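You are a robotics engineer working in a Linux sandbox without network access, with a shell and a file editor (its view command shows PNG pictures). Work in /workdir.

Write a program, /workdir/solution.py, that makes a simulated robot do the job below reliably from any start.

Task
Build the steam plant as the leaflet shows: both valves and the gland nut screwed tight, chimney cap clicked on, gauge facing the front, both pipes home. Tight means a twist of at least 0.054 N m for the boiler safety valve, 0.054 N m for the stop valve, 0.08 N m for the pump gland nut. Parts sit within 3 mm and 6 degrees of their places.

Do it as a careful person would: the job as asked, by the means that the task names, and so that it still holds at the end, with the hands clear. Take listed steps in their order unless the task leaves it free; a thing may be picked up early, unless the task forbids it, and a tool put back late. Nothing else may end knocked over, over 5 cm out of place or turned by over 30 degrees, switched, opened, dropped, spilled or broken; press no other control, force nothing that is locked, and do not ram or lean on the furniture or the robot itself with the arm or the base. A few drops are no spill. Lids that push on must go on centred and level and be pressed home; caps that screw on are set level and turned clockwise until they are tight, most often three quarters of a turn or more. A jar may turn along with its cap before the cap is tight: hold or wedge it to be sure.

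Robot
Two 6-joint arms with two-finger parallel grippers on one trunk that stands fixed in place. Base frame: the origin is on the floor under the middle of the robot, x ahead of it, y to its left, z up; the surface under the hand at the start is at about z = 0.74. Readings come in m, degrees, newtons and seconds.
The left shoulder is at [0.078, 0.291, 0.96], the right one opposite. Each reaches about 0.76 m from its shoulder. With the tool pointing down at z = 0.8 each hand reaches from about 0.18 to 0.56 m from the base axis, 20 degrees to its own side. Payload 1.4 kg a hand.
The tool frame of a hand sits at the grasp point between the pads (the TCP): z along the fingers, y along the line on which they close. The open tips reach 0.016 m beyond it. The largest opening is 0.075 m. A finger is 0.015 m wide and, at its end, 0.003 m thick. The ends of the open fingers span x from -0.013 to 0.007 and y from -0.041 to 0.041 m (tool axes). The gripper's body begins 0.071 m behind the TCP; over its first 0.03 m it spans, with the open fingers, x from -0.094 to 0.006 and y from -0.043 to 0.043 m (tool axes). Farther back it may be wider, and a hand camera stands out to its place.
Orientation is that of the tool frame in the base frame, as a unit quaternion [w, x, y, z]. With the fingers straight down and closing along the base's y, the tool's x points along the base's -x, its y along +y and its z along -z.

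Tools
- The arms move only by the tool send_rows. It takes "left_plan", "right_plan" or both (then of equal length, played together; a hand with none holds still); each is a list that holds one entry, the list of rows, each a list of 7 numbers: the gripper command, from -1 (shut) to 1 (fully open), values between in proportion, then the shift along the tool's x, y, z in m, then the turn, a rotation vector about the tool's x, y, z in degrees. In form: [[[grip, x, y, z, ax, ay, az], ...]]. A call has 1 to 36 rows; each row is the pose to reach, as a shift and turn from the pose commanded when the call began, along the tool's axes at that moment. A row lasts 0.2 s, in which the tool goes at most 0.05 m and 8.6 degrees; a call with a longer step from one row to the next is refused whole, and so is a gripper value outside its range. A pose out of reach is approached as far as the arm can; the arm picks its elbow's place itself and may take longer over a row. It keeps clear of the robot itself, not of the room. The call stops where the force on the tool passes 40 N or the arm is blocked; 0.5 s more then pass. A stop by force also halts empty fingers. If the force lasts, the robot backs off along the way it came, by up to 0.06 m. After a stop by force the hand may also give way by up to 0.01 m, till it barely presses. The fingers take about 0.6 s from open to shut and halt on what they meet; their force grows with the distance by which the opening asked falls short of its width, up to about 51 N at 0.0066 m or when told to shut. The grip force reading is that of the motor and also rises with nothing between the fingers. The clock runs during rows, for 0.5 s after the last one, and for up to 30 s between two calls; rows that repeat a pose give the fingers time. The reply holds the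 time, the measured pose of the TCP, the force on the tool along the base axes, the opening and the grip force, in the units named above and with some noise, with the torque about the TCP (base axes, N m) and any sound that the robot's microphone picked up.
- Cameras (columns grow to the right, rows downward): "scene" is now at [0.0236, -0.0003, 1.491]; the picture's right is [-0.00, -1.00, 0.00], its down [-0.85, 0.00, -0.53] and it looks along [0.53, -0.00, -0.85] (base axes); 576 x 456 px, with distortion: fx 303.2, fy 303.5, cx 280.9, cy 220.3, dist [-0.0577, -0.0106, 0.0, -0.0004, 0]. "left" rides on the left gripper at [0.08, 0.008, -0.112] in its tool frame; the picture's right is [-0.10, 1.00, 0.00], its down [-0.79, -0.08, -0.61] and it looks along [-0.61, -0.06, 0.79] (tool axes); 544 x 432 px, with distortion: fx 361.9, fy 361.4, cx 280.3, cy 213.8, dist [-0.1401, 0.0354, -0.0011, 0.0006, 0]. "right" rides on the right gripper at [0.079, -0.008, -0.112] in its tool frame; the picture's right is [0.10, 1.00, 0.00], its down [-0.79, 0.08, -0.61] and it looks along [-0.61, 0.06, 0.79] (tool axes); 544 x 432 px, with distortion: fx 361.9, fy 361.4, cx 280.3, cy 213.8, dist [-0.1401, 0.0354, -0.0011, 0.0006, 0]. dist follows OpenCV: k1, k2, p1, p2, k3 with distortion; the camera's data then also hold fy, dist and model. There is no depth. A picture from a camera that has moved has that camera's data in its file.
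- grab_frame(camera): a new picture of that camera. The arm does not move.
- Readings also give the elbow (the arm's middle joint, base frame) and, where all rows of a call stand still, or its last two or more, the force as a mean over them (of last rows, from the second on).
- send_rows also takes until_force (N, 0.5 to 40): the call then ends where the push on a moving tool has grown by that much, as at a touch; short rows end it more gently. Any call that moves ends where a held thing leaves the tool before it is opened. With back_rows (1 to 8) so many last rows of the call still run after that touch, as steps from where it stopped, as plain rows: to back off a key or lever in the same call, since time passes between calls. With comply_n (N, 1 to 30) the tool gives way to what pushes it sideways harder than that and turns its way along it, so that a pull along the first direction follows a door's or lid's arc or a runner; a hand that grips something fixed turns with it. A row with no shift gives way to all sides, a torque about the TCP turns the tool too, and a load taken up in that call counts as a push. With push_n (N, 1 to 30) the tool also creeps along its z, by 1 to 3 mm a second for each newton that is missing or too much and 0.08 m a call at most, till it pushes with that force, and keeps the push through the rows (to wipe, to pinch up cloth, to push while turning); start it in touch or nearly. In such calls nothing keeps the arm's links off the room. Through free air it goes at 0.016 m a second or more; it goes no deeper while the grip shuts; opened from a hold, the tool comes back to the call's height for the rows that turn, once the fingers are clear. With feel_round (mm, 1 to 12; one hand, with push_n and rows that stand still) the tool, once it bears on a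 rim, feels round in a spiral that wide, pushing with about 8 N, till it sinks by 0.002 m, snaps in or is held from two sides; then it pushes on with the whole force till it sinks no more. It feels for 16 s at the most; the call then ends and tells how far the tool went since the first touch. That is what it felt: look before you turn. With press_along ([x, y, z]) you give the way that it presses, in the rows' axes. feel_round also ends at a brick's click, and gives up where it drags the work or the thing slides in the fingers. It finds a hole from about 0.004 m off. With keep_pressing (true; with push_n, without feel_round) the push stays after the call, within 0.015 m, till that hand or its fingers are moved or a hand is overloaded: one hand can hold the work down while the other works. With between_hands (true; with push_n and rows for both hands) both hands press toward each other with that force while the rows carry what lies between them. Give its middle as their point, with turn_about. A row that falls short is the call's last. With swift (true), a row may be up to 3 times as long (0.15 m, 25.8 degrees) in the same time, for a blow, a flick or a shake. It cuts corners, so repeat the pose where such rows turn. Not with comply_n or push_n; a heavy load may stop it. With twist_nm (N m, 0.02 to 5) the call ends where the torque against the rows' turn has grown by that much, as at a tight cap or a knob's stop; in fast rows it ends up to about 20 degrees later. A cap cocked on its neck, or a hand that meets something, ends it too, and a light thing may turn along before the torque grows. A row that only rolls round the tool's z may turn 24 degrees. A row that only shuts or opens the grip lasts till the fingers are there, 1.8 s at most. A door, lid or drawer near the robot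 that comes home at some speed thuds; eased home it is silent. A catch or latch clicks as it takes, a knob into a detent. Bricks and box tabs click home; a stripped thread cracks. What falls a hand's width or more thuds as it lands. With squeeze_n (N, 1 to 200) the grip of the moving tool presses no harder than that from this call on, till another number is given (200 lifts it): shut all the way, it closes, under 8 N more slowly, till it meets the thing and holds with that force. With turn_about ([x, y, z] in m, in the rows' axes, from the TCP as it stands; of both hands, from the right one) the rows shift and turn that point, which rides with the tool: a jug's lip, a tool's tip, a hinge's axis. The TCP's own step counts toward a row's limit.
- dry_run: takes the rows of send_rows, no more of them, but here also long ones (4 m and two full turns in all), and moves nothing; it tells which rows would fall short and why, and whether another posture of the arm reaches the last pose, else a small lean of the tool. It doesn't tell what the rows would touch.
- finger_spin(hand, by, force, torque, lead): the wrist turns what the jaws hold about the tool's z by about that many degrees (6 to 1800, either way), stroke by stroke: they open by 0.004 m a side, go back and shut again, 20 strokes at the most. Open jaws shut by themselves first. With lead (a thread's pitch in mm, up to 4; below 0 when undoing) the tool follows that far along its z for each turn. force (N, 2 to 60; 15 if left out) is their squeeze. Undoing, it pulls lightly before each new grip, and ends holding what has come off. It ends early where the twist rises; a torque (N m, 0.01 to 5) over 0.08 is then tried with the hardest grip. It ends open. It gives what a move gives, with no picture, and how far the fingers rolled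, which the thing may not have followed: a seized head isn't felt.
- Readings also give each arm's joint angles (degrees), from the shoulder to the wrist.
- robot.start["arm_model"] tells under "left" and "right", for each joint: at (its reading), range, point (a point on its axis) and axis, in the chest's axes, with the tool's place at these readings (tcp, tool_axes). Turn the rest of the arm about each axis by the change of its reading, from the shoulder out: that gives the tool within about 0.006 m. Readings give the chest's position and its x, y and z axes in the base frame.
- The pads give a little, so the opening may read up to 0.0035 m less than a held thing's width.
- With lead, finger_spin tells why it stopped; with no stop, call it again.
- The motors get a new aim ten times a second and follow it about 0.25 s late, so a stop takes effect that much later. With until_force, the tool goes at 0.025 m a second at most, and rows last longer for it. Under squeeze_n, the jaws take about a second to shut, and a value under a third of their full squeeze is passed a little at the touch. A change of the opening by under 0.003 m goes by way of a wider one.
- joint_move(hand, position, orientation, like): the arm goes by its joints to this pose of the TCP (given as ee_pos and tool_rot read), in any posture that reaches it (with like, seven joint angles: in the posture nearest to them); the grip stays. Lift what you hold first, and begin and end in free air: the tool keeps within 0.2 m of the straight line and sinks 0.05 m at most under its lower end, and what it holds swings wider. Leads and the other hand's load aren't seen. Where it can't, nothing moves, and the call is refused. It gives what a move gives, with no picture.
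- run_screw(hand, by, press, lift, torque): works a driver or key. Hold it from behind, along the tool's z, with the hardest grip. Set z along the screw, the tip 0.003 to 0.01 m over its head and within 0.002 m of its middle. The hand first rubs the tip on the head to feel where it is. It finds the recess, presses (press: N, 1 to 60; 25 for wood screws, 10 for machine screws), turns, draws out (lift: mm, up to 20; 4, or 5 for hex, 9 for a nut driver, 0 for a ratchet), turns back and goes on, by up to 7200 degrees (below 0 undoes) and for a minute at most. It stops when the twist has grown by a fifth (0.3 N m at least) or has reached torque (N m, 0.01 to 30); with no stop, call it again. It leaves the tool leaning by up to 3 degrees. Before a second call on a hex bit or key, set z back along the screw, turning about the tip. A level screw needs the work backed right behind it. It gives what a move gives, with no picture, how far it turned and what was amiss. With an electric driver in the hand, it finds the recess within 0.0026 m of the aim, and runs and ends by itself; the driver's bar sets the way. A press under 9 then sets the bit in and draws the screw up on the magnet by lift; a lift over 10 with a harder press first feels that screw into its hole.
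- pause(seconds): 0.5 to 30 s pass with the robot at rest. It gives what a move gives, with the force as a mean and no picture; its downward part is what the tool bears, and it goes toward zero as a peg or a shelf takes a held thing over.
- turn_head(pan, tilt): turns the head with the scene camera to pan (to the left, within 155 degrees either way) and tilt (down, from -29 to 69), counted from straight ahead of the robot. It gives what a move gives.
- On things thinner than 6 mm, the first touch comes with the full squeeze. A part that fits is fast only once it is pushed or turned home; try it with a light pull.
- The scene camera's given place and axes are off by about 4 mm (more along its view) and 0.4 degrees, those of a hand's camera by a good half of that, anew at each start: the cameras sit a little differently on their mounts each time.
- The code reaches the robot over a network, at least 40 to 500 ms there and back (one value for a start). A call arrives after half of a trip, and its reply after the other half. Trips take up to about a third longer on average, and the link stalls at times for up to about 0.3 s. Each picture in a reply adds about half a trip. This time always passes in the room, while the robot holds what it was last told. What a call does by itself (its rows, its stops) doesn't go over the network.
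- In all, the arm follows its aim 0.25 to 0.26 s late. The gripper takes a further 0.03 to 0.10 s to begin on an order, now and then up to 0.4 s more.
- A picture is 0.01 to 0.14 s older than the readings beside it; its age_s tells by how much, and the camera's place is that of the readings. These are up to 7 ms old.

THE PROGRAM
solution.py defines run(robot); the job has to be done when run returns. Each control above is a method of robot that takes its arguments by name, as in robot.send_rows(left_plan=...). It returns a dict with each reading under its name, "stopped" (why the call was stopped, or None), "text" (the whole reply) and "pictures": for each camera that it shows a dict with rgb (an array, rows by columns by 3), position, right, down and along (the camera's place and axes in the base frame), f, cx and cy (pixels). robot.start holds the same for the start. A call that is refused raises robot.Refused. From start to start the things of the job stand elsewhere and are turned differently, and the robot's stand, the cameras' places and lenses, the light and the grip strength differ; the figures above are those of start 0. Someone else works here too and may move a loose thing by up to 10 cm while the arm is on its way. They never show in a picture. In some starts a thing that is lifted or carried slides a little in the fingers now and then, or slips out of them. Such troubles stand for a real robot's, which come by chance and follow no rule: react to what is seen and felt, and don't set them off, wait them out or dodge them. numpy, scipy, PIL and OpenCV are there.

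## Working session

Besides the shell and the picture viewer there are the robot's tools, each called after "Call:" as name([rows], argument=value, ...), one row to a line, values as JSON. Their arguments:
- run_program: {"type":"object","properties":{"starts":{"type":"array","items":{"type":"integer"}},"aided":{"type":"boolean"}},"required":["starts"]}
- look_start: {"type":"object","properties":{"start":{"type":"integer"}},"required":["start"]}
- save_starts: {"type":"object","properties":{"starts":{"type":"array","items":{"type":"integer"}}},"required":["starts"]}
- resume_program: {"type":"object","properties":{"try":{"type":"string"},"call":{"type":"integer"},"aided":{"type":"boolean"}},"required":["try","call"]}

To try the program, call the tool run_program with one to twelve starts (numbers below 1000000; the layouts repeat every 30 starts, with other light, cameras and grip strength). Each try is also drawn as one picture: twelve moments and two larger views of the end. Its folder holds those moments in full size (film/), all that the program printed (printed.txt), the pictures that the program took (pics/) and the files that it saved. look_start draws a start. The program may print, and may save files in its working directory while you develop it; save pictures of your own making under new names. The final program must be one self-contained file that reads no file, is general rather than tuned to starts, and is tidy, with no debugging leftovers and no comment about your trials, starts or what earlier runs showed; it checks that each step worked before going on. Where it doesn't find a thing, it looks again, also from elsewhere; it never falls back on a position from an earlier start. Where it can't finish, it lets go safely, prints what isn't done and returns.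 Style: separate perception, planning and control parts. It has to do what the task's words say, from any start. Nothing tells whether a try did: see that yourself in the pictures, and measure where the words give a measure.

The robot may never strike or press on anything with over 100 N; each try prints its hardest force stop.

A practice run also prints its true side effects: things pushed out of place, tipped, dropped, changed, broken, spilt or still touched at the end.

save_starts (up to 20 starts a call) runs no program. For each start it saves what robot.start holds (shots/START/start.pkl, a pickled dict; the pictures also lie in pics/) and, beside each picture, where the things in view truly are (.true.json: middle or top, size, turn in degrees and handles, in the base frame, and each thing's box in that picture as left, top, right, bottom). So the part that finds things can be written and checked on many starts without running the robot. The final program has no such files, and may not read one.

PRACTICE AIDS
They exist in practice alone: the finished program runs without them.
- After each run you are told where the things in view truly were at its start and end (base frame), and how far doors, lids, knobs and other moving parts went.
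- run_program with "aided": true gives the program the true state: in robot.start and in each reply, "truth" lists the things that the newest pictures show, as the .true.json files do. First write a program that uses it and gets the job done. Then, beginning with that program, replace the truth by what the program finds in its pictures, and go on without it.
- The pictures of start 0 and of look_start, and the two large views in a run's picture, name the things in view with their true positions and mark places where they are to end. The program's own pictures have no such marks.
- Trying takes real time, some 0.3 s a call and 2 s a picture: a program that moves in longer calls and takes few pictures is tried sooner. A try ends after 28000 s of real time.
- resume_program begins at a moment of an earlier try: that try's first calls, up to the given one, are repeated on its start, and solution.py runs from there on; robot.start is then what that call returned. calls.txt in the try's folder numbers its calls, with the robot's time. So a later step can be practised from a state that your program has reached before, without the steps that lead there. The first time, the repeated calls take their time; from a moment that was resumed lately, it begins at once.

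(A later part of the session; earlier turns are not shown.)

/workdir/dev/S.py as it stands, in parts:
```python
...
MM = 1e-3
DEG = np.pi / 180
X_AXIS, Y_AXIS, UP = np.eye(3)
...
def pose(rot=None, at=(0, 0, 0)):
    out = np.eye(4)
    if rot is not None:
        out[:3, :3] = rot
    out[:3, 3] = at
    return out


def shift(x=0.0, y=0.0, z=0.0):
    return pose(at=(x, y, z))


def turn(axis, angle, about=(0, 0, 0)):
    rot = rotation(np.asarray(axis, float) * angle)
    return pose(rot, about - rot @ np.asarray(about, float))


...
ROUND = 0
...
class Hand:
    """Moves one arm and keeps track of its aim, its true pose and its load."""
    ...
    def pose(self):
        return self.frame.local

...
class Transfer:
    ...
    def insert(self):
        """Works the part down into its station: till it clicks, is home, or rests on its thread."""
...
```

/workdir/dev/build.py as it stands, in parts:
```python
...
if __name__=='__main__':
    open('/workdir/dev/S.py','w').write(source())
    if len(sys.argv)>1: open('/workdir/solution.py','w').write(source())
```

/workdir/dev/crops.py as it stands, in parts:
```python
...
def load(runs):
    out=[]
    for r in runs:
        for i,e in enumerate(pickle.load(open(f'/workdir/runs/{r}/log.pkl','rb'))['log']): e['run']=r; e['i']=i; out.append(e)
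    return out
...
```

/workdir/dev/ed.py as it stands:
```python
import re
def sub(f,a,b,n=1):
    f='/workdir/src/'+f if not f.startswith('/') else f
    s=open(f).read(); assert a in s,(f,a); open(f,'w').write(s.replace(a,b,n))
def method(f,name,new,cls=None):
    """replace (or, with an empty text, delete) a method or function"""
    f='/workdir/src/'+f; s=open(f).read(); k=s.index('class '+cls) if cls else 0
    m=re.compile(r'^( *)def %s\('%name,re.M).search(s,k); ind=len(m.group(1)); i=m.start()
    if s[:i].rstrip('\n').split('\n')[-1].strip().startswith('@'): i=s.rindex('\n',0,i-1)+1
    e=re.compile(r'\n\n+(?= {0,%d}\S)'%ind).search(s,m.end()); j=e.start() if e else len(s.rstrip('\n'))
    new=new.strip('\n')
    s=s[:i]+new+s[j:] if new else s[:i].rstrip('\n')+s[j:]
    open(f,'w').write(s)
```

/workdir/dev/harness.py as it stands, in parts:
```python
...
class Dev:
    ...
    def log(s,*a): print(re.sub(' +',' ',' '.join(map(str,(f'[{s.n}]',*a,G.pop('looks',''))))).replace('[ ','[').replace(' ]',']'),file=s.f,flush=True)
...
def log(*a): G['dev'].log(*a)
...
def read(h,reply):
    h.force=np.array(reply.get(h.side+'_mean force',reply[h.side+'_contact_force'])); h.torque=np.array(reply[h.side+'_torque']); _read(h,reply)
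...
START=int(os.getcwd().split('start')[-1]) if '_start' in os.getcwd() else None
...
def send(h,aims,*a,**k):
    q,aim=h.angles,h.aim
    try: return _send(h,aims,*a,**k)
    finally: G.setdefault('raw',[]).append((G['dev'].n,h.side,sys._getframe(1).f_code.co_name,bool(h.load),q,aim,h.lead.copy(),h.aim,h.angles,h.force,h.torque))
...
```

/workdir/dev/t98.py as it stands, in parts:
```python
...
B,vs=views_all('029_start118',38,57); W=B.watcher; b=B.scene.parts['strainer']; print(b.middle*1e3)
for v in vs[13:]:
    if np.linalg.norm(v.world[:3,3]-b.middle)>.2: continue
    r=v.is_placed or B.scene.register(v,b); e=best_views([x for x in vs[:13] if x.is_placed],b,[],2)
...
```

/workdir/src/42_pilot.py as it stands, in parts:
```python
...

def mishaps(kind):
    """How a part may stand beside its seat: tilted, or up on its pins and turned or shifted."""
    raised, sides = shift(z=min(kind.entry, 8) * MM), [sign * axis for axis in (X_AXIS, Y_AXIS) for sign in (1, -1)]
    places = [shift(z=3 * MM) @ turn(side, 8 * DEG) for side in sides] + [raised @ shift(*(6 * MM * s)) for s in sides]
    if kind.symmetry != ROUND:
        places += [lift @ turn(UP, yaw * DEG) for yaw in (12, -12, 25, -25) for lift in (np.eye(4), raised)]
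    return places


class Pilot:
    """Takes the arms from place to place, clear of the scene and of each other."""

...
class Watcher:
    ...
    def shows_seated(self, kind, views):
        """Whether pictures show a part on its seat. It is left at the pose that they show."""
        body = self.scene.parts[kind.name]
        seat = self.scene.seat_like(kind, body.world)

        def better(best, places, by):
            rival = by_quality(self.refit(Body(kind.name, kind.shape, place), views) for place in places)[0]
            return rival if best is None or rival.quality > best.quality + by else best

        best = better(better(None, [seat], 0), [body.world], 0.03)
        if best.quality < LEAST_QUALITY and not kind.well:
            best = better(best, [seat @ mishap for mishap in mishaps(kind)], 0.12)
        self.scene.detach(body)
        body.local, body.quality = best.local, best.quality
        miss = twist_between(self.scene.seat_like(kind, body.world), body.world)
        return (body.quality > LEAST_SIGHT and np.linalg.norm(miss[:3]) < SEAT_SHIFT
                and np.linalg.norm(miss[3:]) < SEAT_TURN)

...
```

```bash
cd /workdir; python3 - <<'E'
import sys; sys.path.insert(0,'/workdir/dev')
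from ed import *
f='42_pilot.py'
method(f,'mishaps','''
def mishaps(kind):
    """How a part may stand beside its seat: tilted, up on its pins, or swung about one of them."""
    sides = [sign * axis for axis in (X_AXIS, Y_AXIS) for sign in (1, -1)]
    places = [shift(z=3 * MM) @ turn(side, 8 * DEG) for side in sides]
    places += [shift(*(6 * MM * side + min(kind.entry, 8) * MM * UP)) for side in sides]
    if kind.symmetry != ROUND:
        places += [turn(UP, yaw * DEG, share * kind.shape.high[1] * Y_AXIS)
                   for yaw in (10, -10, 20, -20, 30, -30) for share in (0, 0.85, -0.85)]
    return places
''')
sub(f,'''            best = better(best, [seat @ mishap for mishap in mishaps(kind)], 0.12)
''','''            best = better(best, [seat @ mishap for mishap in mishaps(kind)], 0.12)
            best = better(best, [best.local], 0.02)
''')
E
python3 dev/build.py; sed -i 's/for v in vs\[13:\]:/print(len(vs))\nfor v in vs[-7:]:/; s/>.2: continue/>.23: continue/; s/vs\[:13\]/vs[:11]/' dev/t98.py; time dev/py t98.py | tail -n +4
```

```text
[612.18  83.38 748.84]
21
True 1 [-1.48  0.03  1.02] 0.8
True 3 [-0.44  0.05  0.34] 0.79
True 1 [-3.59 -0.19  0.79] 0.56
True 3 [-0.35  0.05  0.26] 0.63
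True 1 [1.77 0.24 0.49] 0.64
True 3 [-0.3   0.08  0.15] 0.66
4 False 0.6611687532384461 [-12.3   -2.73   0.74   0.9   -0.26  20.17]
real	0m9.085s
user	0m8.927s
sys	0m0.126s
```

```bash
cd /workdir; cat >> dev/harness.py <<'E'
# fault injection (practice only): {start: {part: share of the carry}} in /workdir/dev/inject.txt
TODO=eval(open('/workdir/dev/inject.txt').read()).get(START,{})
_travel=Hand.travel
def travel(h,path,pace=1.,opening=None):
    if h.load and h.load.name in TODO and len(path)>6:
        _travel(h,path[:max(2,int(len(path)*TODO.pop(h.load.name)))],pace); log('NOTE INJECT',h.load.name,h.pose[:3,3]); h.send([h.aim],h.opening+.014); h.send([h.aim]*4,0)
    _travel(h,path,pace,opening)
Hand.travel=travel
E
cat > dev/inject.txt <<'E'
{142:{'wide pipe':.5},144:{'stop valve':.6,'lid':.5},131:{'gauge':.4,'cap':.6,'gland nut':.7},133:{'safety valve':.5,'chimney':.5,'narrow pipe':.5}}
E
cat solution.py; dev/py -c "print(1)" 2>/dev/null; cd dev && python3 -c "import harness" && cd ..
```

```text
import sys; sys.path.insert(0,'/workdir/dev')
from harness import *
run=full
1
```

Call:
run_program(starts=[93,94,97,98,112,118,128,148,142,144,131,133], aided=true)

```text
start 93: the program ran to its end; ended at 1322 s after 792 calls; force stops 0; side effects: none; picture: runs/030_start93/film.png
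truly, at the start (base frame, m): gas burner middle [0.312, 0.079, 0.749], turned -162.0 degrees; firebox middle [0.602, 0.362, 0.766], turned 81.0 degrees; upright boiler middle [0.619, 0.254, 0.799], turned 160.0 degrees; tall chimney middle [0.59, 0.17, 0.786], turned -95.0 degrees; small boiler gauge middle [0.403, 0.071, 0.756], turned -68.0 degrees; feed pump middle [0.499, -0.213, 0.785], turned 9.0 degrees; pump ram middle [0.453, -0.276, 0.758], turned -157.0 degrees; copper feed tank middle [0.654, -0.344, 0.777], turned -130.0 degrees; water strainer middle [0.452, -0.37, 0.771], turned 115.0 degrees; feed tank lid middle [0.533, -0.369, 0.762], turned 142.0 degrees; wide copper pipe middle [0.385, -0.045, 0.782], turned -90.0 degrees; narrow copper pipe middle [0.385, -0.14, 0.776], turned -90.0 degrees; boiler safety valve middle [0.463, 0.19, 0.764], turned 172.0 degrees; stop valve middle [0.52, 0.17, 0.763], turned -90.0 degrees; copper chimney cap middle [0.382, 0.102, 0.757], turned -90.0 degrees; pump gland nut middle [0.38, -0.225, 0.757], turned -90.0 degrees
truly, at the end (base frame, m): firebox middle [0.52, 0.065, 0.783], turned 89.0 degrees; upright boiler middle [0.519, 0.056, 0.852], turned -91.0 degrees; tall chimney middle [0.519, 0.065, 0.927], turned -109.0 degrees; small boiler gauge middle [0.483, 0.065, 0.897], turned -90.0 degrees; feed pump middle [0.52, -0.042, 0.793], turned 90.0 degrees; pump ram middle [0.519, -0.042, 0.83], turned 124.0 degrees; copper feed tank middle [0.52, -0.121, 0.788], turned -90.0 degrees; feed tank lid middle [0.519, -0.128, 0.821], turned -146.0 degrees; wide copper pipe middle [0.52, 0.003, 0.84], turned -90.0 degrees; narrow copper pipe middle [0.519, -0.079, 0.834], turned -90.0 degrees; boiler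 safety valve middle [0.52, 0.084, 0.909], turned 163.0 degrees; stop valve middle [0.519, 0.045, 0.908], turned -85.0 degrees; copper chimney cap middle [0.519, 0.065, 0.964], turned -92.0 degrees; pump gland nut middle [0.52, -0.042, 0.831], turned -64.0 degrees
failed [] calls 792 pics 168 sim 1322s real 1607s waiting 1313s cpu 116s

start 94: the program ran to its end; ended at 1537 s after 878 calls; force stops 0; side effects: none; picture: runs/030_start94/film.png
truly, at the start (base frame, m): gas burner middle [0.362, -0.043, 0.749], turned -178.0 degrees; firebox middle [0.453, 0.456, 0.771], turned -76.0 degrees; upright boiler middle [0.603, 0.441, 0.798], turned -3.0 degrees; tall chimney middle [0.64, 0.27, 0.786], turned -95.0 degrees; small boiler gauge middle [0.453, 0.137, 0.776], turned -21.0 degrees; feed pump middle [0.597, -0.268, 0.785], turned -83.0 degrees; pump ram middle [0.515, -0.205, 0.758], turned 173.0 degrees; copper feed tank middle [0.694, -0.25, 0.779], turned 89.0 degrees; water strainer middle [0.387, -0.343, 0.762], turned -11.0 degrees; feed tank lid middle [0.364, -0.185, 0.758], turned 71.0 degrees; wide copper pipe middle [0.435, 0.055, 0.782], turned -90.0 degrees; narrow copper pipe middle [0.435, -0.04, 0.776], turned -90.0 degrees; boiler safety valve middle [0.51, 0.237, 0.757], turned 12.0 degrees; stop valve middle [0.57, 0.27, 0.763], turned -90.0 degrees; copper chimney cap middle [0.435, 0.2, 0.757], turned -90.0 degrees; pump gland nut middle [0.43, -0.125, 0.757], turned -90.0 degrees
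truly, at the end (base frame, m): firebox middle [0.57, 0.165, 0.783], turned -91.0 degrees; upright boiler middle [0.57, 0.156, 0.852], turned -91.0 degrees; tall chimney middle [0.57, 0.165, 0.927], turned -103.0 degrees; small boiler gauge middle [0.533, 0.165, 0.897], turned -91.0 degrees; feed pump middle [0.57, 0.059, 0.793], turned -90.0 degrees; pump ram middle [0.57, 0.059, 0.83], turned 161.0 degrees; copper feed tank middle [0.569, -0.021, 0.788], turned -90.0 degrees; feed tank lid middle [0.569, -0.028, 0.821], turned 44.0 degrees; wide copper pipe middle [0.57, 0.103, 0.84], turned -90.0 degrees; narrow copper pipe middle [0.57, 0.022, 0.834], turned -90.0 degrees; boiler safety valve middle [0.57, 0.184, 0.909], turned 97.0 degrees; stop valve middle [0.57, 0.145, 0.908], turned -89.0 degrees; copper chimney cap middle [0.57, 0.165, 0.964], turned -90.0 degrees; pump gland nut middle [0.57, 0.059, 0.831], turned -75.0 degrees
failed [] calls 878 pics 183 sim 1537s real 1810s waiting 1488s cpu 142s

start 97: the program ran to its end; ended at 2074 s after 1174 calls; force stops 0; side effects: sp delivery on the floor; picture: runs/030_start97/film.png
truly, at the start (base frame, m): gas burner middle [0.276, 0.051, 0.755], turned -173.0 degrees; firebox middle [0.313, 0.376, 0.775], turned -5.0 degrees; upright boiler middle [0.414, 0.352, 0.799], turned 55.0 degrees; tall chimney middle [0.54, 0.22, 0.786], turned -95.0 degrees; small boiler gauge middle [0.335, 0.085, 0.779], turned -90.0 degrees; feed pump middle [0.603, 0.058, 0.782], turned 114.0 degrees; pump ram middle [0.38, -0.189, 0.758], turned 120.0 degrees; copper feed tank middle [0.544, -0.334, 0.78], turned -140.0 degrees; water strainer middle [0.351, -0.372, 0.762], turned 155.0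 degrees; feed tank lid middle [0.276, -0.36, 0.754], turned -54.0 degrees; wide copper pipe middle [0.335, 0.005, 0.782], turned -90.0 degrees; narrow copper pipe middle [0.335, -0.09, 0.776], turned -90.0 degrees; boiler safety valve middle [0.405, 0.22, 0.767], turned -90.0 degrees; copper chimney cap middle [0.351, 0.157, 0.757], turned -157.0 degrees; pump gland nut middle [0.326, -0.164, 0.757], turned -171.0 degrees; steam plant board middle [0.435, 0.02, 0.757], turned -90.0 degrees
truly, at the end (base frame, m): gas burner middle [0.471, 0.114, 0.766], turned -91.0 degrees; firebox middle [0.471, 0.114, 0.783], turned -90.0 degrees; upright boiler middle [0.346, 0.317, 0.799], turned -151.0 degrees; tall chimney middle [0.347, 0.241, 0.761], turned 16.0 degrees; small boiler gauge middle [0.307, 0.246, 0.756], turned 170.0 degrees; feed pump middle [0.47, 0.008, 0.793], turned 90.0 degrees; pump ram middle [0.47, 0.009, 0.83], turned 124.0 degrees; copper feed tank middle [0.47, -0.071, 0.788], turned -90.0 degrees; feed tank lid middle [0.469, -0.079, 0.821], turned 44.0 degrees; wide copper pipe middle [0.349, -0.219, 0.005], turned -108.0 degrees; narrow copper pipe middle [0.47, -0.029, 0.834], turned -91.0 degrees; boiler safety valve middle [0.37, 0.33, 0.856], turned 173.0 degrees; stop valve middle [0.336, 0.311, 0.855], turned -146.0 degrees; copper chimney cap middle [0.332, 0.275, 0.763], turned -151.0 degrees; pump gland nut middle [0.47, 0.008, 0.831], turned -155.0 degrees
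failed ['boiler', 'wide pipe'] calls 1174 pics 313 sim 2074s real 2343s waiting 1781s cpu 361s

start 98: the program ran to its end; ended at 1995 s after 1196 calls; force stops 0; side effects: none; picture: runs/030_start98/film.png
truly, at the start (base frame, m): gas burner middle [0.33, 0.363, 0.756], turned 18.0 degrees; firebox middle [0.628, 0.442, 0.775], turned 124.0 degrees; upright boiler middle [0.616, 0.598, 0.79], turned 4.0 degrees; tall chimney middle [0.59, 0.37, 0.786], turned -95.0 degrees; small boiler gauge middle [0.442, 0.127, 0.761], turned 97.0 degrees; feed pump middle [0.662, -0.099, 0.781], turned -83.0 degrees; pump ram middle [0.602, 0.115, 0.758], turned 20.0 degrees; copper feed tank middle [0.487, -0.246, 0.771], turned -93.0 degrees; water strainer middle [0.451, -0.134, 0.771], turned 66.0 degrees; feed tank lid middle [0.35, -0.223, 0.753], turned -122.0 degrees; wide copper pipe middle [0.385, 0.155, 0.782], turned -90.0 degrees; narrow copper pipe middle [0.385, 0.06, 0.776], turned -90.0 degrees; boiler safety valve middle [0.455, 0.37, 0.767], turned -90.0 degrees; stop valve middle [0.504, 0.37, 0.763], turned 111.0 degrees; copper chimney cap middle [0.385, 0.3, 0.757], turned -90.0 degrees; pump gland nut middle [0.368, -0.037, 0.757], turned -92.0 degrees
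truly, at the end (base frame, m): firebox middle [0.519, 0.266, 0.783], turned 90.0 degrees; upright boiler middle [0.519, 0.257, 0.852], turned -90.0 degrees; tall chimney middle [0.519, 0.266, 0.927], turned -112.0 degrees; small boiler gauge middle [0.482, 0.266, 0.897], turned -90.0 degrees; feed pump middle [0.519, 0.159, 0.793], turned -90.0 degrees; pump ram middle [0.519, 0.159, 0.83], turned 155.0 degrees; copper feed tank middle [0.519, 0.08, 0.788], turned -89.0 degrees; feed tank lid middle [0.519, 0.073, 0.821], turned -105.0 degrees; wide copper pipe middle [0.519, 0.204, 0.84], turned -90.0 degrees; narrow copper pipe middle [0.519, 0.122, 0.834], turned -90.0 degrees; boiler safety valve middle [0.519, 0.285, 0.909], turned -127.0 degrees; stop valve middle [0.519, 0.246, 0.908], turned 84.0 degrees; copper chimney cap middle [0.519, 0.266, 0.964], turned -91.0 degrees; pump gland nut middle [0.519, 0.159, 0.831], turned -45.0 degrees
failed [] calls 1196 pics 308 sim 1995s real 2317s waiting 1862s cpu 269s

start 112: the program ran to its end; ended at 1477 s after 719 calls; force stops 0; side effects: none; picture: runs/030_start112/film.png
truly, at the start (base frame, m): gas burner middle [0.684, 0.146, 0.758], turned 120.0 degrees; firebox middle [0.6, 0.468, 0.771], turned 8.0 degrees; upright boiler middle [0.439, 0.378, 0.799], turned 123.0 degrees; tall chimney middle [0.64, 0.27, 0.786], turned -95.0 degrees; small boiler gauge middle [0.448, 0.119, 0.776], turned -17.0 degrees; feed pump middle [0.53, -0.241, 0.785], turned 99.0 degrees; pump ram middle [0.47, -0.022, 0.758], turned 28.0 degrees; copper feed tank middle [0.53, -0.137, 0.78], turned 21.0 degrees; water strainer middle [0.36, -0.32, 0.762], turned -37.0 degrees; feed tank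 lid middle [0.362, -0.218, 0.754], turned 152.0 degrees; wide copper pipe middle [0.435, 0.055, 0.782], turned -90.0 degrees; narrow copper pipe middle [0.435, -0.04, 0.776], turned -90.0 degrees; boiler safety valve middle [0.505, 0.27, 0.767], turned -90.0 degrees; stop valve middle [0.57, 0.27, 0.763], turned -90.0 degrees; copper chimney cap middle [0.435, 0.2, 0.757], turned -90.0 degrees; pump gland nut middle [0.456, -0.137, 0.757], turned 121.0 degrees
truly, at the end (base frame, m): gas burner middle [0.57, 0.165, 0.766], turned 111.0 degrees; firebox middle [0.575, 0.368, 0.775], turned -135.0 degrees; upright boiler middle [0.44, 0.378, 0.799], turned 123.0 degrees; tall chimney middle [0.64, 0.27, 0.786], turned -95.0 degrees; small boiler gauge middle [0.448, 0.119, 0.776], turned -17.0 degrees; feed pump middle [0.53, -0.241, 0.785], turned 99.0 degrees; pump ram middle [0.47, -0.023, 0.758], turned 28.0 degrees; copper feed tank middle [0.53, -0.137, 0.78], turned 21.0 degrees; water strainer middle [0.36, -0.32, 0.762], turned -37.0 degrees; feed tank lid middle [0.362, -0.218, 0.754], turned 152.0 degrees; wide copper pipe middle [0.435, 0.055, 0.782], turned -90.0 degrees; narrow copper pipe middle [0.435, -0.04, 0.776], turned -90.0 degrees; boiler safety valve middle [0.505, 0.27, 0.767], turned -90.0 degrees; stop valve middle [0.57, 0.27, 0.763], turned -90.0 degrees; copper chimney cap middle [0.435, 0.2, 0.757], turned -90.0 degrees; pump gland nut middle [0.456, -0.137, 0.757], turned 121.0 degrees
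failed ['firebox', 'boiler', 'safety valve', 'stop valve', 'gauge', 'chimney', 'cap', 'tank', 'pump', 'strainer', 'gland nut', 'lid', 'ram', 'wide pipe', 'narrow pipe'] calls 719 pics 222 sim 1477s real 1733s waiting 1310s cpu 227s

start 118: the program ran to its end; ended at 1136 s after 605 calls; force stops 0; side effects: none; picture: runs/030_start118/film.png
truly, at the start (base frame, m): gas burner middle [0.379, 0.109, 0.758], turned 95.0 degrees; firebox middle [0.308, 0.544, 0.773], turned -3.0 degrees; upright boiler middle [0.526, 0.516, 0.799], turned -60.0 degrees; tall chimney middle [0.54, 0.37, 0.786], turned -95.0 degrees; small boiler gauge middle [0.335, 0.235, 0.779], turned -90.0 degrees; feed pump middle [0.265, 0.013, 0.782], turned 100.0 degrees; pump ram middle [0.255, -0.119, 0.783], turned -34.0 degrees; copper feed tank middle [0.597, -0.182, 0.778], turned 179.0 degrees; water strainer middle [0.611, 0.088, 0.749], turned -87.0 degrees; feed tank lid middle [0.453, -0.132, 0.762], turned -115.0 degrees; wide copper pipe middle [0.335, 0.155, 0.782], turned -90.0 degrees; narrow copper pipe middle [0.335, 0.06, 0.776], turned -90.0 degrees; boiler safety valve middle [0.405, 0.37, 0.767], turned -90.0 degrees; stop valve middle [0.457, 0.378, 0.763], turned -7.0 degrees; copper chimney cap middle [0.335, 0.3, 0.757], turned -90.0 degrees; pump gland nut middle [0.33, -0.025, 0.757], turned -90.0 degrees
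truly, at the end (base frame, m): firebox middle [0.47, 0.265, 0.783], turned -91.0 degrees; upright boiler middle [0.469, 0.257, 0.852], turned -91.0 degrees; tall chimney middle [0.54, 0.37, 0.786], turned -95.0 degrees; small boiler gauge middle [0.325, 0.235, 0.769], turned -83.0 degrees; feed pump middle [0.264, 0.013, 0.782], turned 100.0 degrees; pump ram middle [0.255, -0.119, 0.783], turned -34.0 degrees; copper feed tank middle [0.598, -0.182, 0.778], turned -180.0 degrees; water strainer middle [0.491, 0.009, 0.758], turned -148.0 degrees; feed tank lid middle [0.453, -0.132, 0.762], turned -115.0 degrees; wide copper pipe middle [0.335, 0.155, 0.782], turned -90.0 degrees; narrow copper pipe middle [0.335, 0.06, 0.776], turned -90.0 degrees; boiler safety valve middle [0.47, 0.285, 0.909], turned 172.0 degrees; stop valve middle [0.469, 0.246, 0.908], turned -31.0 degrees; copper chimney cap middle [0.335, 0.3, 0.757], turned -90.0 degrees; pump gland nut middle [0.33, -0.025, 0.757], turned -90.0 degrees
failed ['gauge', 'chimney', 'cap', 'tank', 'pump', 'strainer', 'gland nut', 'lid', 'ram', 'wide pipe', 'narrow pipe'] calls 605 pics 194 sim 1136s real 1416s waiting 880s cpu 291s

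start 128: the program ran to its end; ended at 1463 s after 858 calls; force stops 0; side effects: none; picture: runs/030_start128/film.png
truly, at the start (base frame, m): gas burner middle [0.33, 0.363, 0.756], turned 18.0 degrees; upright boiler middle [0.616, 0.598, 0.79], turned 4.0 degrees; tall chimney middle [0.59, 0.37, 0.786], turned -95.0 degrees; small boiler gauge middle [0.442, 0.127, 0.761], turned 97.0 degrees; feed pump middle [0.662, -0.099, 0.781], turned -83.0 degrees; pump ram middle [0.602, 0.115, 0.758], turned 20.0 degrees; copper feed tank middle [0.487, -0.246, 0.771], turned -93.0 degrees; water strainer middle [0.451, -0.134, 0.771], turned 66.0 degrees; feed tank lid middle [0.35, -0.223, 0.753], turned -122.0 degrees; wide copper pipe middle [0.385, 0.155, 0.782], turned -90.0 degrees; narrow copper pipe middle [0.385, 0.06, 0.776], turned -90.0 degrees; boiler safety valve middle [0.455, 0.37, 0.767], turned -90.0 degrees; stop valve middle [0.504, 0.37, 0.763], turned 111.0 degrees; copper chimney cap middle [0.385, 0.3, 0.757], turned -90.0 degrees; pump gland nut middle [0.368, -0.037, 0.757], turned -92.0 degrees; steam plant board middle [0.485, 0.17, 0.757], turned -90.0 degrees
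truly, at the end (base frame, m): firebox middle [0.519, 0.266, 0.783], turned 89.0 degrees; upright boiler middle [0.518, 0.257, 0.852], turned -91.0 degrees; tall chimney middle [0.518, 0.266, 0.927], turned -113.0 degrees; small boiler gauge middle [0.482, 0.266, 0.897], turned -93.0 degrees; feed pump middle [0.519, 0.16, 0.793], turned -90.0 degrees; pump ram middle [0.519, 0.16, 0.83], turned 78.0 degrees; copper feed tank middle [0.519, 0.08, 0.788], turned -90.0 degrees; feed tank lid middle [0.519, 0.073, 0.821], turned -94.0 degrees; wide copper pipe middle [0.518, 0.204, 0.84], turned -89.0 degrees; narrow copper pipe middle [0.519, 0.122, 0.834], turned -90.0 degrees; boiler safety valve middle [0.519, 0.285, 0.909], turned -151.0 degrees; stop valve middle [0.518, 0.246, 0.908], turned -144.0 degrees; copper chimney cap middle [0.518, 0.266, 0.964], turned -102.0 degrees; pump gland nut middle [0.519, 0.16, 0.831], turned -46.0 degrees
failed [] calls 858 pics 196 sim 1463s real 1759s waiting 1405s cpu 155s

start 148: the program ran to its end; ended at 1260 s after 778 calls; force stops 0; side effects: none; picture: runs/030_start148/film.png
truly, at the start (base frame, m): gas burner middle [0.379, 0.109, 0.758], turned 95.0 degrees; firebox middle [0.308, 0.544, 0.773], turned -3.0 degrees; upright boiler middle [0.526, 0.516, 0.799], turned -60.0 degrees; tall chimney middle [0.54, 0.37, 0.786], turned -95.0 degrees; small boiler gauge middle [0.335, 0.235, 0.779], turned -90.0 degrees; feed pump middle [0.265, 0.013, 0.782], turned 100.0 degrees; pump ram middle [0.255, -0.119, 0.783], turned -34.0 degrees; copper feed tank middle [0.597, -0.182, 0.778], turned 179.0 degrees; water strainer middle [0.611, 0.088, 0.749], turned -87.0 degrees;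 feed tank lid middle [0.453, -0.132, 0.762], turned -115.0 degrees; wide copper pipe middle [0.335, 0.155, 0.782], turned -90.0 degrees; narrow copper pipe middle [0.335, 0.06, 0.776], turned -90.0 degrees; boiler safety valve middle [0.405, 0.37, 0.767], turned -90.0 degrees; stop valve middle [0.457, 0.378, 0.763], turned -7.0 degrees; copper chimney cap middle [0.335, 0.3, 0.757], turned -90.0 degrees; pump gland nut middle [0.33, -0.025, 0.757], turned -90.0 degrees
truly, at the end (base frame, m): firebox middle [0.469, 0.266, 0.783], turned -90.0 degrees; upright boiler middle [0.469, 0.257, 0.852], turned -90.0 degrees; tall chimney middle [0.47, 0.265, 0.927], turned -108.0 degrees; small boiler gauge middle [0.433, 0.265, 0.897], turned -90.0 degrees; feed pump middle [0.469, 0.159, 0.793], turned 90.0 degrees; pump ram middle [0.469, 0.159, 0.83], turned 12.0 degrees; copper feed tank middle [0.469, 0.08, 0.788], turned -90.0 degrees; feed tank lid middle [0.469, 0.073, 0.821], turned -68.0 degrees; wide copper pipe middle [0.469, 0.204, 0.84], turned -90.0 degrees; narrow copper pipe middle [0.469, 0.123, 0.834], turned -90.0 degrees; boiler safety valve middle [0.469, 0.285, 0.909], turned 171.0 degrees; stop valve middle [0.469, 0.246, 0.908], turned -34.0 degrees; copper chimney cap middle [0.47, 0.265, 0.964], turned -96.0 degrees; pump gland nut middle [0.469, 0.159, 0.831], turned -50.0 degrees
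failed [] calls 778 pics 175 sim 1260s real 1649s waiting 1296s cpu 137s

start 142: the program ran to its end; ended at 1796 s after 1076 calls; force stops 0; side effects: none; picture: runs/030_start142/film.png
truly, at the start (base frame, m): gas burner middle [0.684, 0.146, 0.758], turned 120.0 degrees; firebox middle [0.6, 0.468, 0.771], turned 8.0 degrees; upright boiler middle [0.439, 0.379, 0.799], turned 123.0 degrees; tall chimney middle [0.64, 0.27, 0.786], turned -95.0 degrees; small boiler gauge middle [0.448, 0.119, 0.776], turned -17.0 degrees; feed pump middle [0.53, -0.241, 0.785], turned 99.0 degrees; pump ram middle [0.47, -0.022, 0.758], turned 28.0 degrees; copper feed tank middle [0.53, -0.136, 0.78], turned 21.0 degrees; water strainer middle [0.36, -0.32, 0.762], turned -37.0 degrees; feed tank lid middle [0.363, -0.218, 0.754], turned 152.0 degrees; wide copper pipe middle [0.435, 0.055, 0.782], turned -90.0 degrees; narrow copper pipe middle [0.435, -0.04, 0.776], turned -90.0 degrees; boiler safety valve middle [0.505, 0.27, 0.767], turned -90.0 degrees; stop valve middle [0.57, 0.27, 0.763], turned -90.0 degrees; copper chimney cap middle [0.435, 0.2, 0.757], turned -90.0 degrees; pump gland nut middle [0.456, -0.137, 0.757], turned 122.0 degrees
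truly, at the end (base frame, m): firebox middle [0.569, 0.165, 0.783], turned -91.0 degrees; upright boiler middle [0.569, 0.156, 0.852], turned -91.0 degrees; tall chimney middle [0.569, 0.165, 0.927], turned -99.0 degrees; small boiler gauge middle [0.532, 0.166, 0.897], turned -90.0 degrees; feed pump middle [0.569, 0.059, 0.793], turned 91.0 degrees; pump ram middle [0.569, 0.059, 0.83], turned 109.0 degrees; copper feed tank middle [0.569, -0.02, 0.788], turned -90.0 degrees; feed tank lid middle [0.569, -0.028, 0.821], turned -161.0 degrees; wide copper pipe middle [0.569, 0.103, 0.84], turned 90.0 degrees; narrow copper pipe middle [0.57, 0.022, 0.834], turned -90.0 degrees; boiler safety valve middle [0.569, 0.184, 0.909], turned -96.0 degrees; stop valve middle [0.569, 0.145, 0.908], turned -91.0 degrees; copper chimney cap middle [0.569, 0.165, 0.964], turned -94.0 degrees; pump gland nut middle [0.569, 0.059, 0.831], turned -161.0 degrees
failed [] calls 1076 pics 219 sim 1796s real 1981s waiting 1594s cpu 191s

start 144: the program ran to its end; ended at 1553 s after 882 calls; force stops 0; side effects: none; picture: runs/030_start144/film.png
truly, at the start (base frame, m): gas burner middle [0.277, 0.284, 0.755], turned 106.0 degrees; firebox middle [0.329, 0.446, 0.772], turned 45.0 degrees; upright boiler middle [0.518, 0.416, 0.799], turned 175.0 degrees; tall chimney middle [0.54, 0.27, 0.786], turned -95.0 degrees; small boiler gauge middle [0.335, 0.135, 0.779], turned -90.0 degrees; feed pump middle [0.42, -0.367, 0.776], turned 96.0 degrees; pump ram middle [0.603, 0.031, 0.749], turned 6.0 degrees; copper feed tank middle [0.543, -0.322, 0.771], turned -39.0 degrees; water strainer middle [0.549, -0.002, 0.771], turned -53.0 degrees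; feed tank lid middle [0.298, -0.379, 0.753], turned 143.0 degrees; wide copper pipe middle [0.335, 0.055, 0.782], turned -90.0 degrees; narrow copper pipe middle [0.335, -0.04, 0.776], turned -90.0 degrees; boiler safety valve middle [0.416, 0.304, 0.757], turned 179.0 degrees; stop valve middle [0.47, 0.27, 0.763], turned -90.0 degrees; copper chimney cap middle [0.335, 0.2, 0.757], turned -90.0 degrees; pump gland nut middle [0.314, -0.139, 0.757], turned 40.0 degrees
truly, at the end (base frame, m): firebox middle [0.469, 0.165, 0.783], turned 90.0 degrees; upright boiler middle [0.469, 0.157, 0.852], turned -90.0 degrees; tall chimney middle [0.469, 0.165, 0.927], turned -107.0 degrees; small boiler gauge middle [0.432, 0.165, 0.897], turned -90.0 degrees; feed pump middle [0.469, 0.059, 0.793], turned 89.0 degrees; pump ram middle [0.469, 0.059, 0.83], turned 48.0 degrees; copper feed tank middle [0.469, -0.02, 0.788], turned -90.0 degrees; feed tank lid middle [0.469, -0.027, 0.821], turned -78.0 degrees; wide copper pipe middle [0.469, 0.104, 0.84], turned -90.0 degrees; narrow copper pipe middle [0.469, 0.023, 0.834], turned -90.0 degrees; boiler safety valve middle [0.469, 0.185, 0.909], turned 153.0 degrees; stop valve middle [0.469, 0.146, 0.908], turned -139.0 degrees; copper chimney cap middle [0.469, 0.165, 0.964], turned -90.0 degrees; pump gland nut middle [0.469, 0.059, 0.831], turned 94.0 degrees
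failed [] calls 882 pics 210 sim 1553s real 1779s waiting 1438s cpu 155s

start 131: the program ran to its end; ended at 1133 s after 725 calls; force stops 0; side effects: none; picture: runs/030_start131/film.png
truly, at the start (base frame, m): gas burner middle [0.416, 0.106, 0.749], turned -89.0 degrees; firebox middle [0.516, 0.331, 0.775], turned -161.0 degrees; upright boiler middle [0.635, 0.349, 0.799], turned 161.0 degrees; tall chimney middle [0.69, 0.22, 0.786], turned -95.0 degrees; small boiler gauge middle [0.485, 0.085, 0.779], turned -90.0 degrees; feed pump middle [0.411, -0.228, 0.781], turned -90.0 degrees; pump ram middle [0.602, -0.287, 0.758], turned 75.0 degrees; copper feed tank middle [0.616, -0.186, 0.78], turned -99.0 degrees; water strainer middle [0.514, -0.278, 0.771], turned 160.0 degrees; feed tank lid middle [0.466, -0.37, 0.753], turned 6.0 degrees; wide copper pipe middle [0.485, 0.005, 0.782], turned -90.0 degrees; narrow copper pipe middle [0.485, -0.09, 0.776], turned -90.0 degrees; boiler safety valve middle [0.555, 0.22, 0.767], turned -90.0 degrees; stop valve middle [0.637, 0.236, 0.763], turned -52.0 degrees; copper chimney cap middle [0.485, 0.15, 0.757], turned -90.0 degrees; pump gland nut middle [0.48, -0.175, 0.757], turned -90.0 degrees
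truly, at the end (base frame, m): firebox middle [0.619, 0.115, 0.783], turned 90.0 degrees; upright boiler middle [0.618, 0.106, 0.852], turned -91.0 degrees; tall chimney middle [0.619, 0.115, 0.927], turned -97.0 degrees; small boiler gauge middle [0.582, 0.115, 0.897], turned -90.0 degrees; feed pump middle [0.41, -0.228, 0.781], turned -90.0 degrees; pump ram middle [0.602, -0.288, 0.758], turned 75.0 degrees; copper feed tank middle [0.616, -0.186, 0.78], turned -99.0 degrees; water strainer middle [0.514, -0.278, 0.771], turned 160.0 degrees; feed tank lid middle [0.466, -0.37, 0.753], turned 6.0 degrees; wide copper pipe middle [0.485, 0.005, 0.782], turned -90.0 degrees; narrow copper pipe middle [0.485, -0.09, 0.776], turned -90.0 degrees; boiler safety valve middle [0.619, 0.134, 0.909], turned -78.0 degrees; stop valve middle [0.619, 0.095, 0.908], turned -48.0 degrees; copper chimney cap middle [0.597, 0.125, 0.904], turned -94.0 degrees; pump gland nut middle [0.48, -0.175, 0.757], turned -90.0 degrees
failed ['cap', 'tank', 'pump', 'strainer', 'gland nut', 'lid', 'ram', 'wide pipe', 'narrow pipe'] calls 725 pics 181 sim 1132s real 1337s waiting 1007s cpu 153s

start 133: the program ran to its end; ended at 1999 s after 1081 calls; force stops 0; side effects: none; picture: runs/030_start133/film.png
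truly, at the start (base frame, m): gas burner middle [0.514, 0.361, 0.758], turned 115.0 degrees; firebox middle [0.651, 0.241, 0.772], turned 3.0 degrees; upright boiler middle [0.39, 0.457, 0.794], turned 55.0 degrees; tall chimney middle [0.572, 0.252, 0.786], turned -38.0 degrees; small boiler gauge middle [0.385, 0.135, 0.779], turned -90.0 degrees; feed pump middle [0.633, 0.147, 0.785], turned -84.0 degrees; pump ram middle [0.631, -0.195, 0.754], turned 86.0 degrees; copper feed tank middle [0.562, -0.273, 0.78], turned -18.0 degrees; water strainer middle [0.55, -0.185, 0.771], turned 142.0 degrees; feed tank lid middle [0.422, -0.274, 0.762], turned 102.0 degrees; wide copper pipe middle [0.385, 0.055, 0.782], turned -90.0 degrees; narrow copper pipe middle [0.385, -0.04, 0.776], turned -90.0 degrees; boiler safety valve middle [0.455, 0.27, 0.767], turned -90.0 degrees; stop valve middle [0.52, 0.27, 0.763], turned -90.0 degrees; copper chimney cap middle [0.385, 0.2, 0.757], turned -90.0 degrees; pump gland nut middle [0.38, -0.125, 0.757], turned -90.0 degrees
truly, at the end (base frame, m): firebox middle [0.52, 0.165, 0.783], turned 89.0 degrees; upright boiler middle [0.519, 0.156, 0.852], turned -90.0 degrees; tall chimney middle [0.519, 0.165, 0.927], turned 36.0 degrees; small boiler gauge middle [0.482, 0.165, 0.897], turned -87.0 degrees; feed pump middle [0.52, 0.058, 0.793], turned -90.0 degrees; pump ram middle [0.52, 0.058, 0.83], turned 161.0 degrees; copper feed tank middle [0.52, -0.021, 0.788], turned -90.0 degrees; feed tank lid middle [0.519, -0.028, 0.821], turned 124.0 degrees; wide copper pipe middle [0.52, 0.103, 0.84], turned -90.0 degrees; narrow copper pipe middle [0.52, 0.021, 0.834], turned -90.0 degrees; boiler safety valve middle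 [0.52, 0.184, 0.909], turned -50.0 degrees; stop valve middle [0.519, 0.145, 0.908], turned -68.0 degrees; copper chimney cap middle [0.519, 0.165, 0.964], turned -94.0 degrees; pump gland nut middle [0.52, 0.058, 0.831], turned -26.0 degrees
failed [] calls 1081 pics 277 sim 1999s real 2340s waiting 1936s cpu 202s
```

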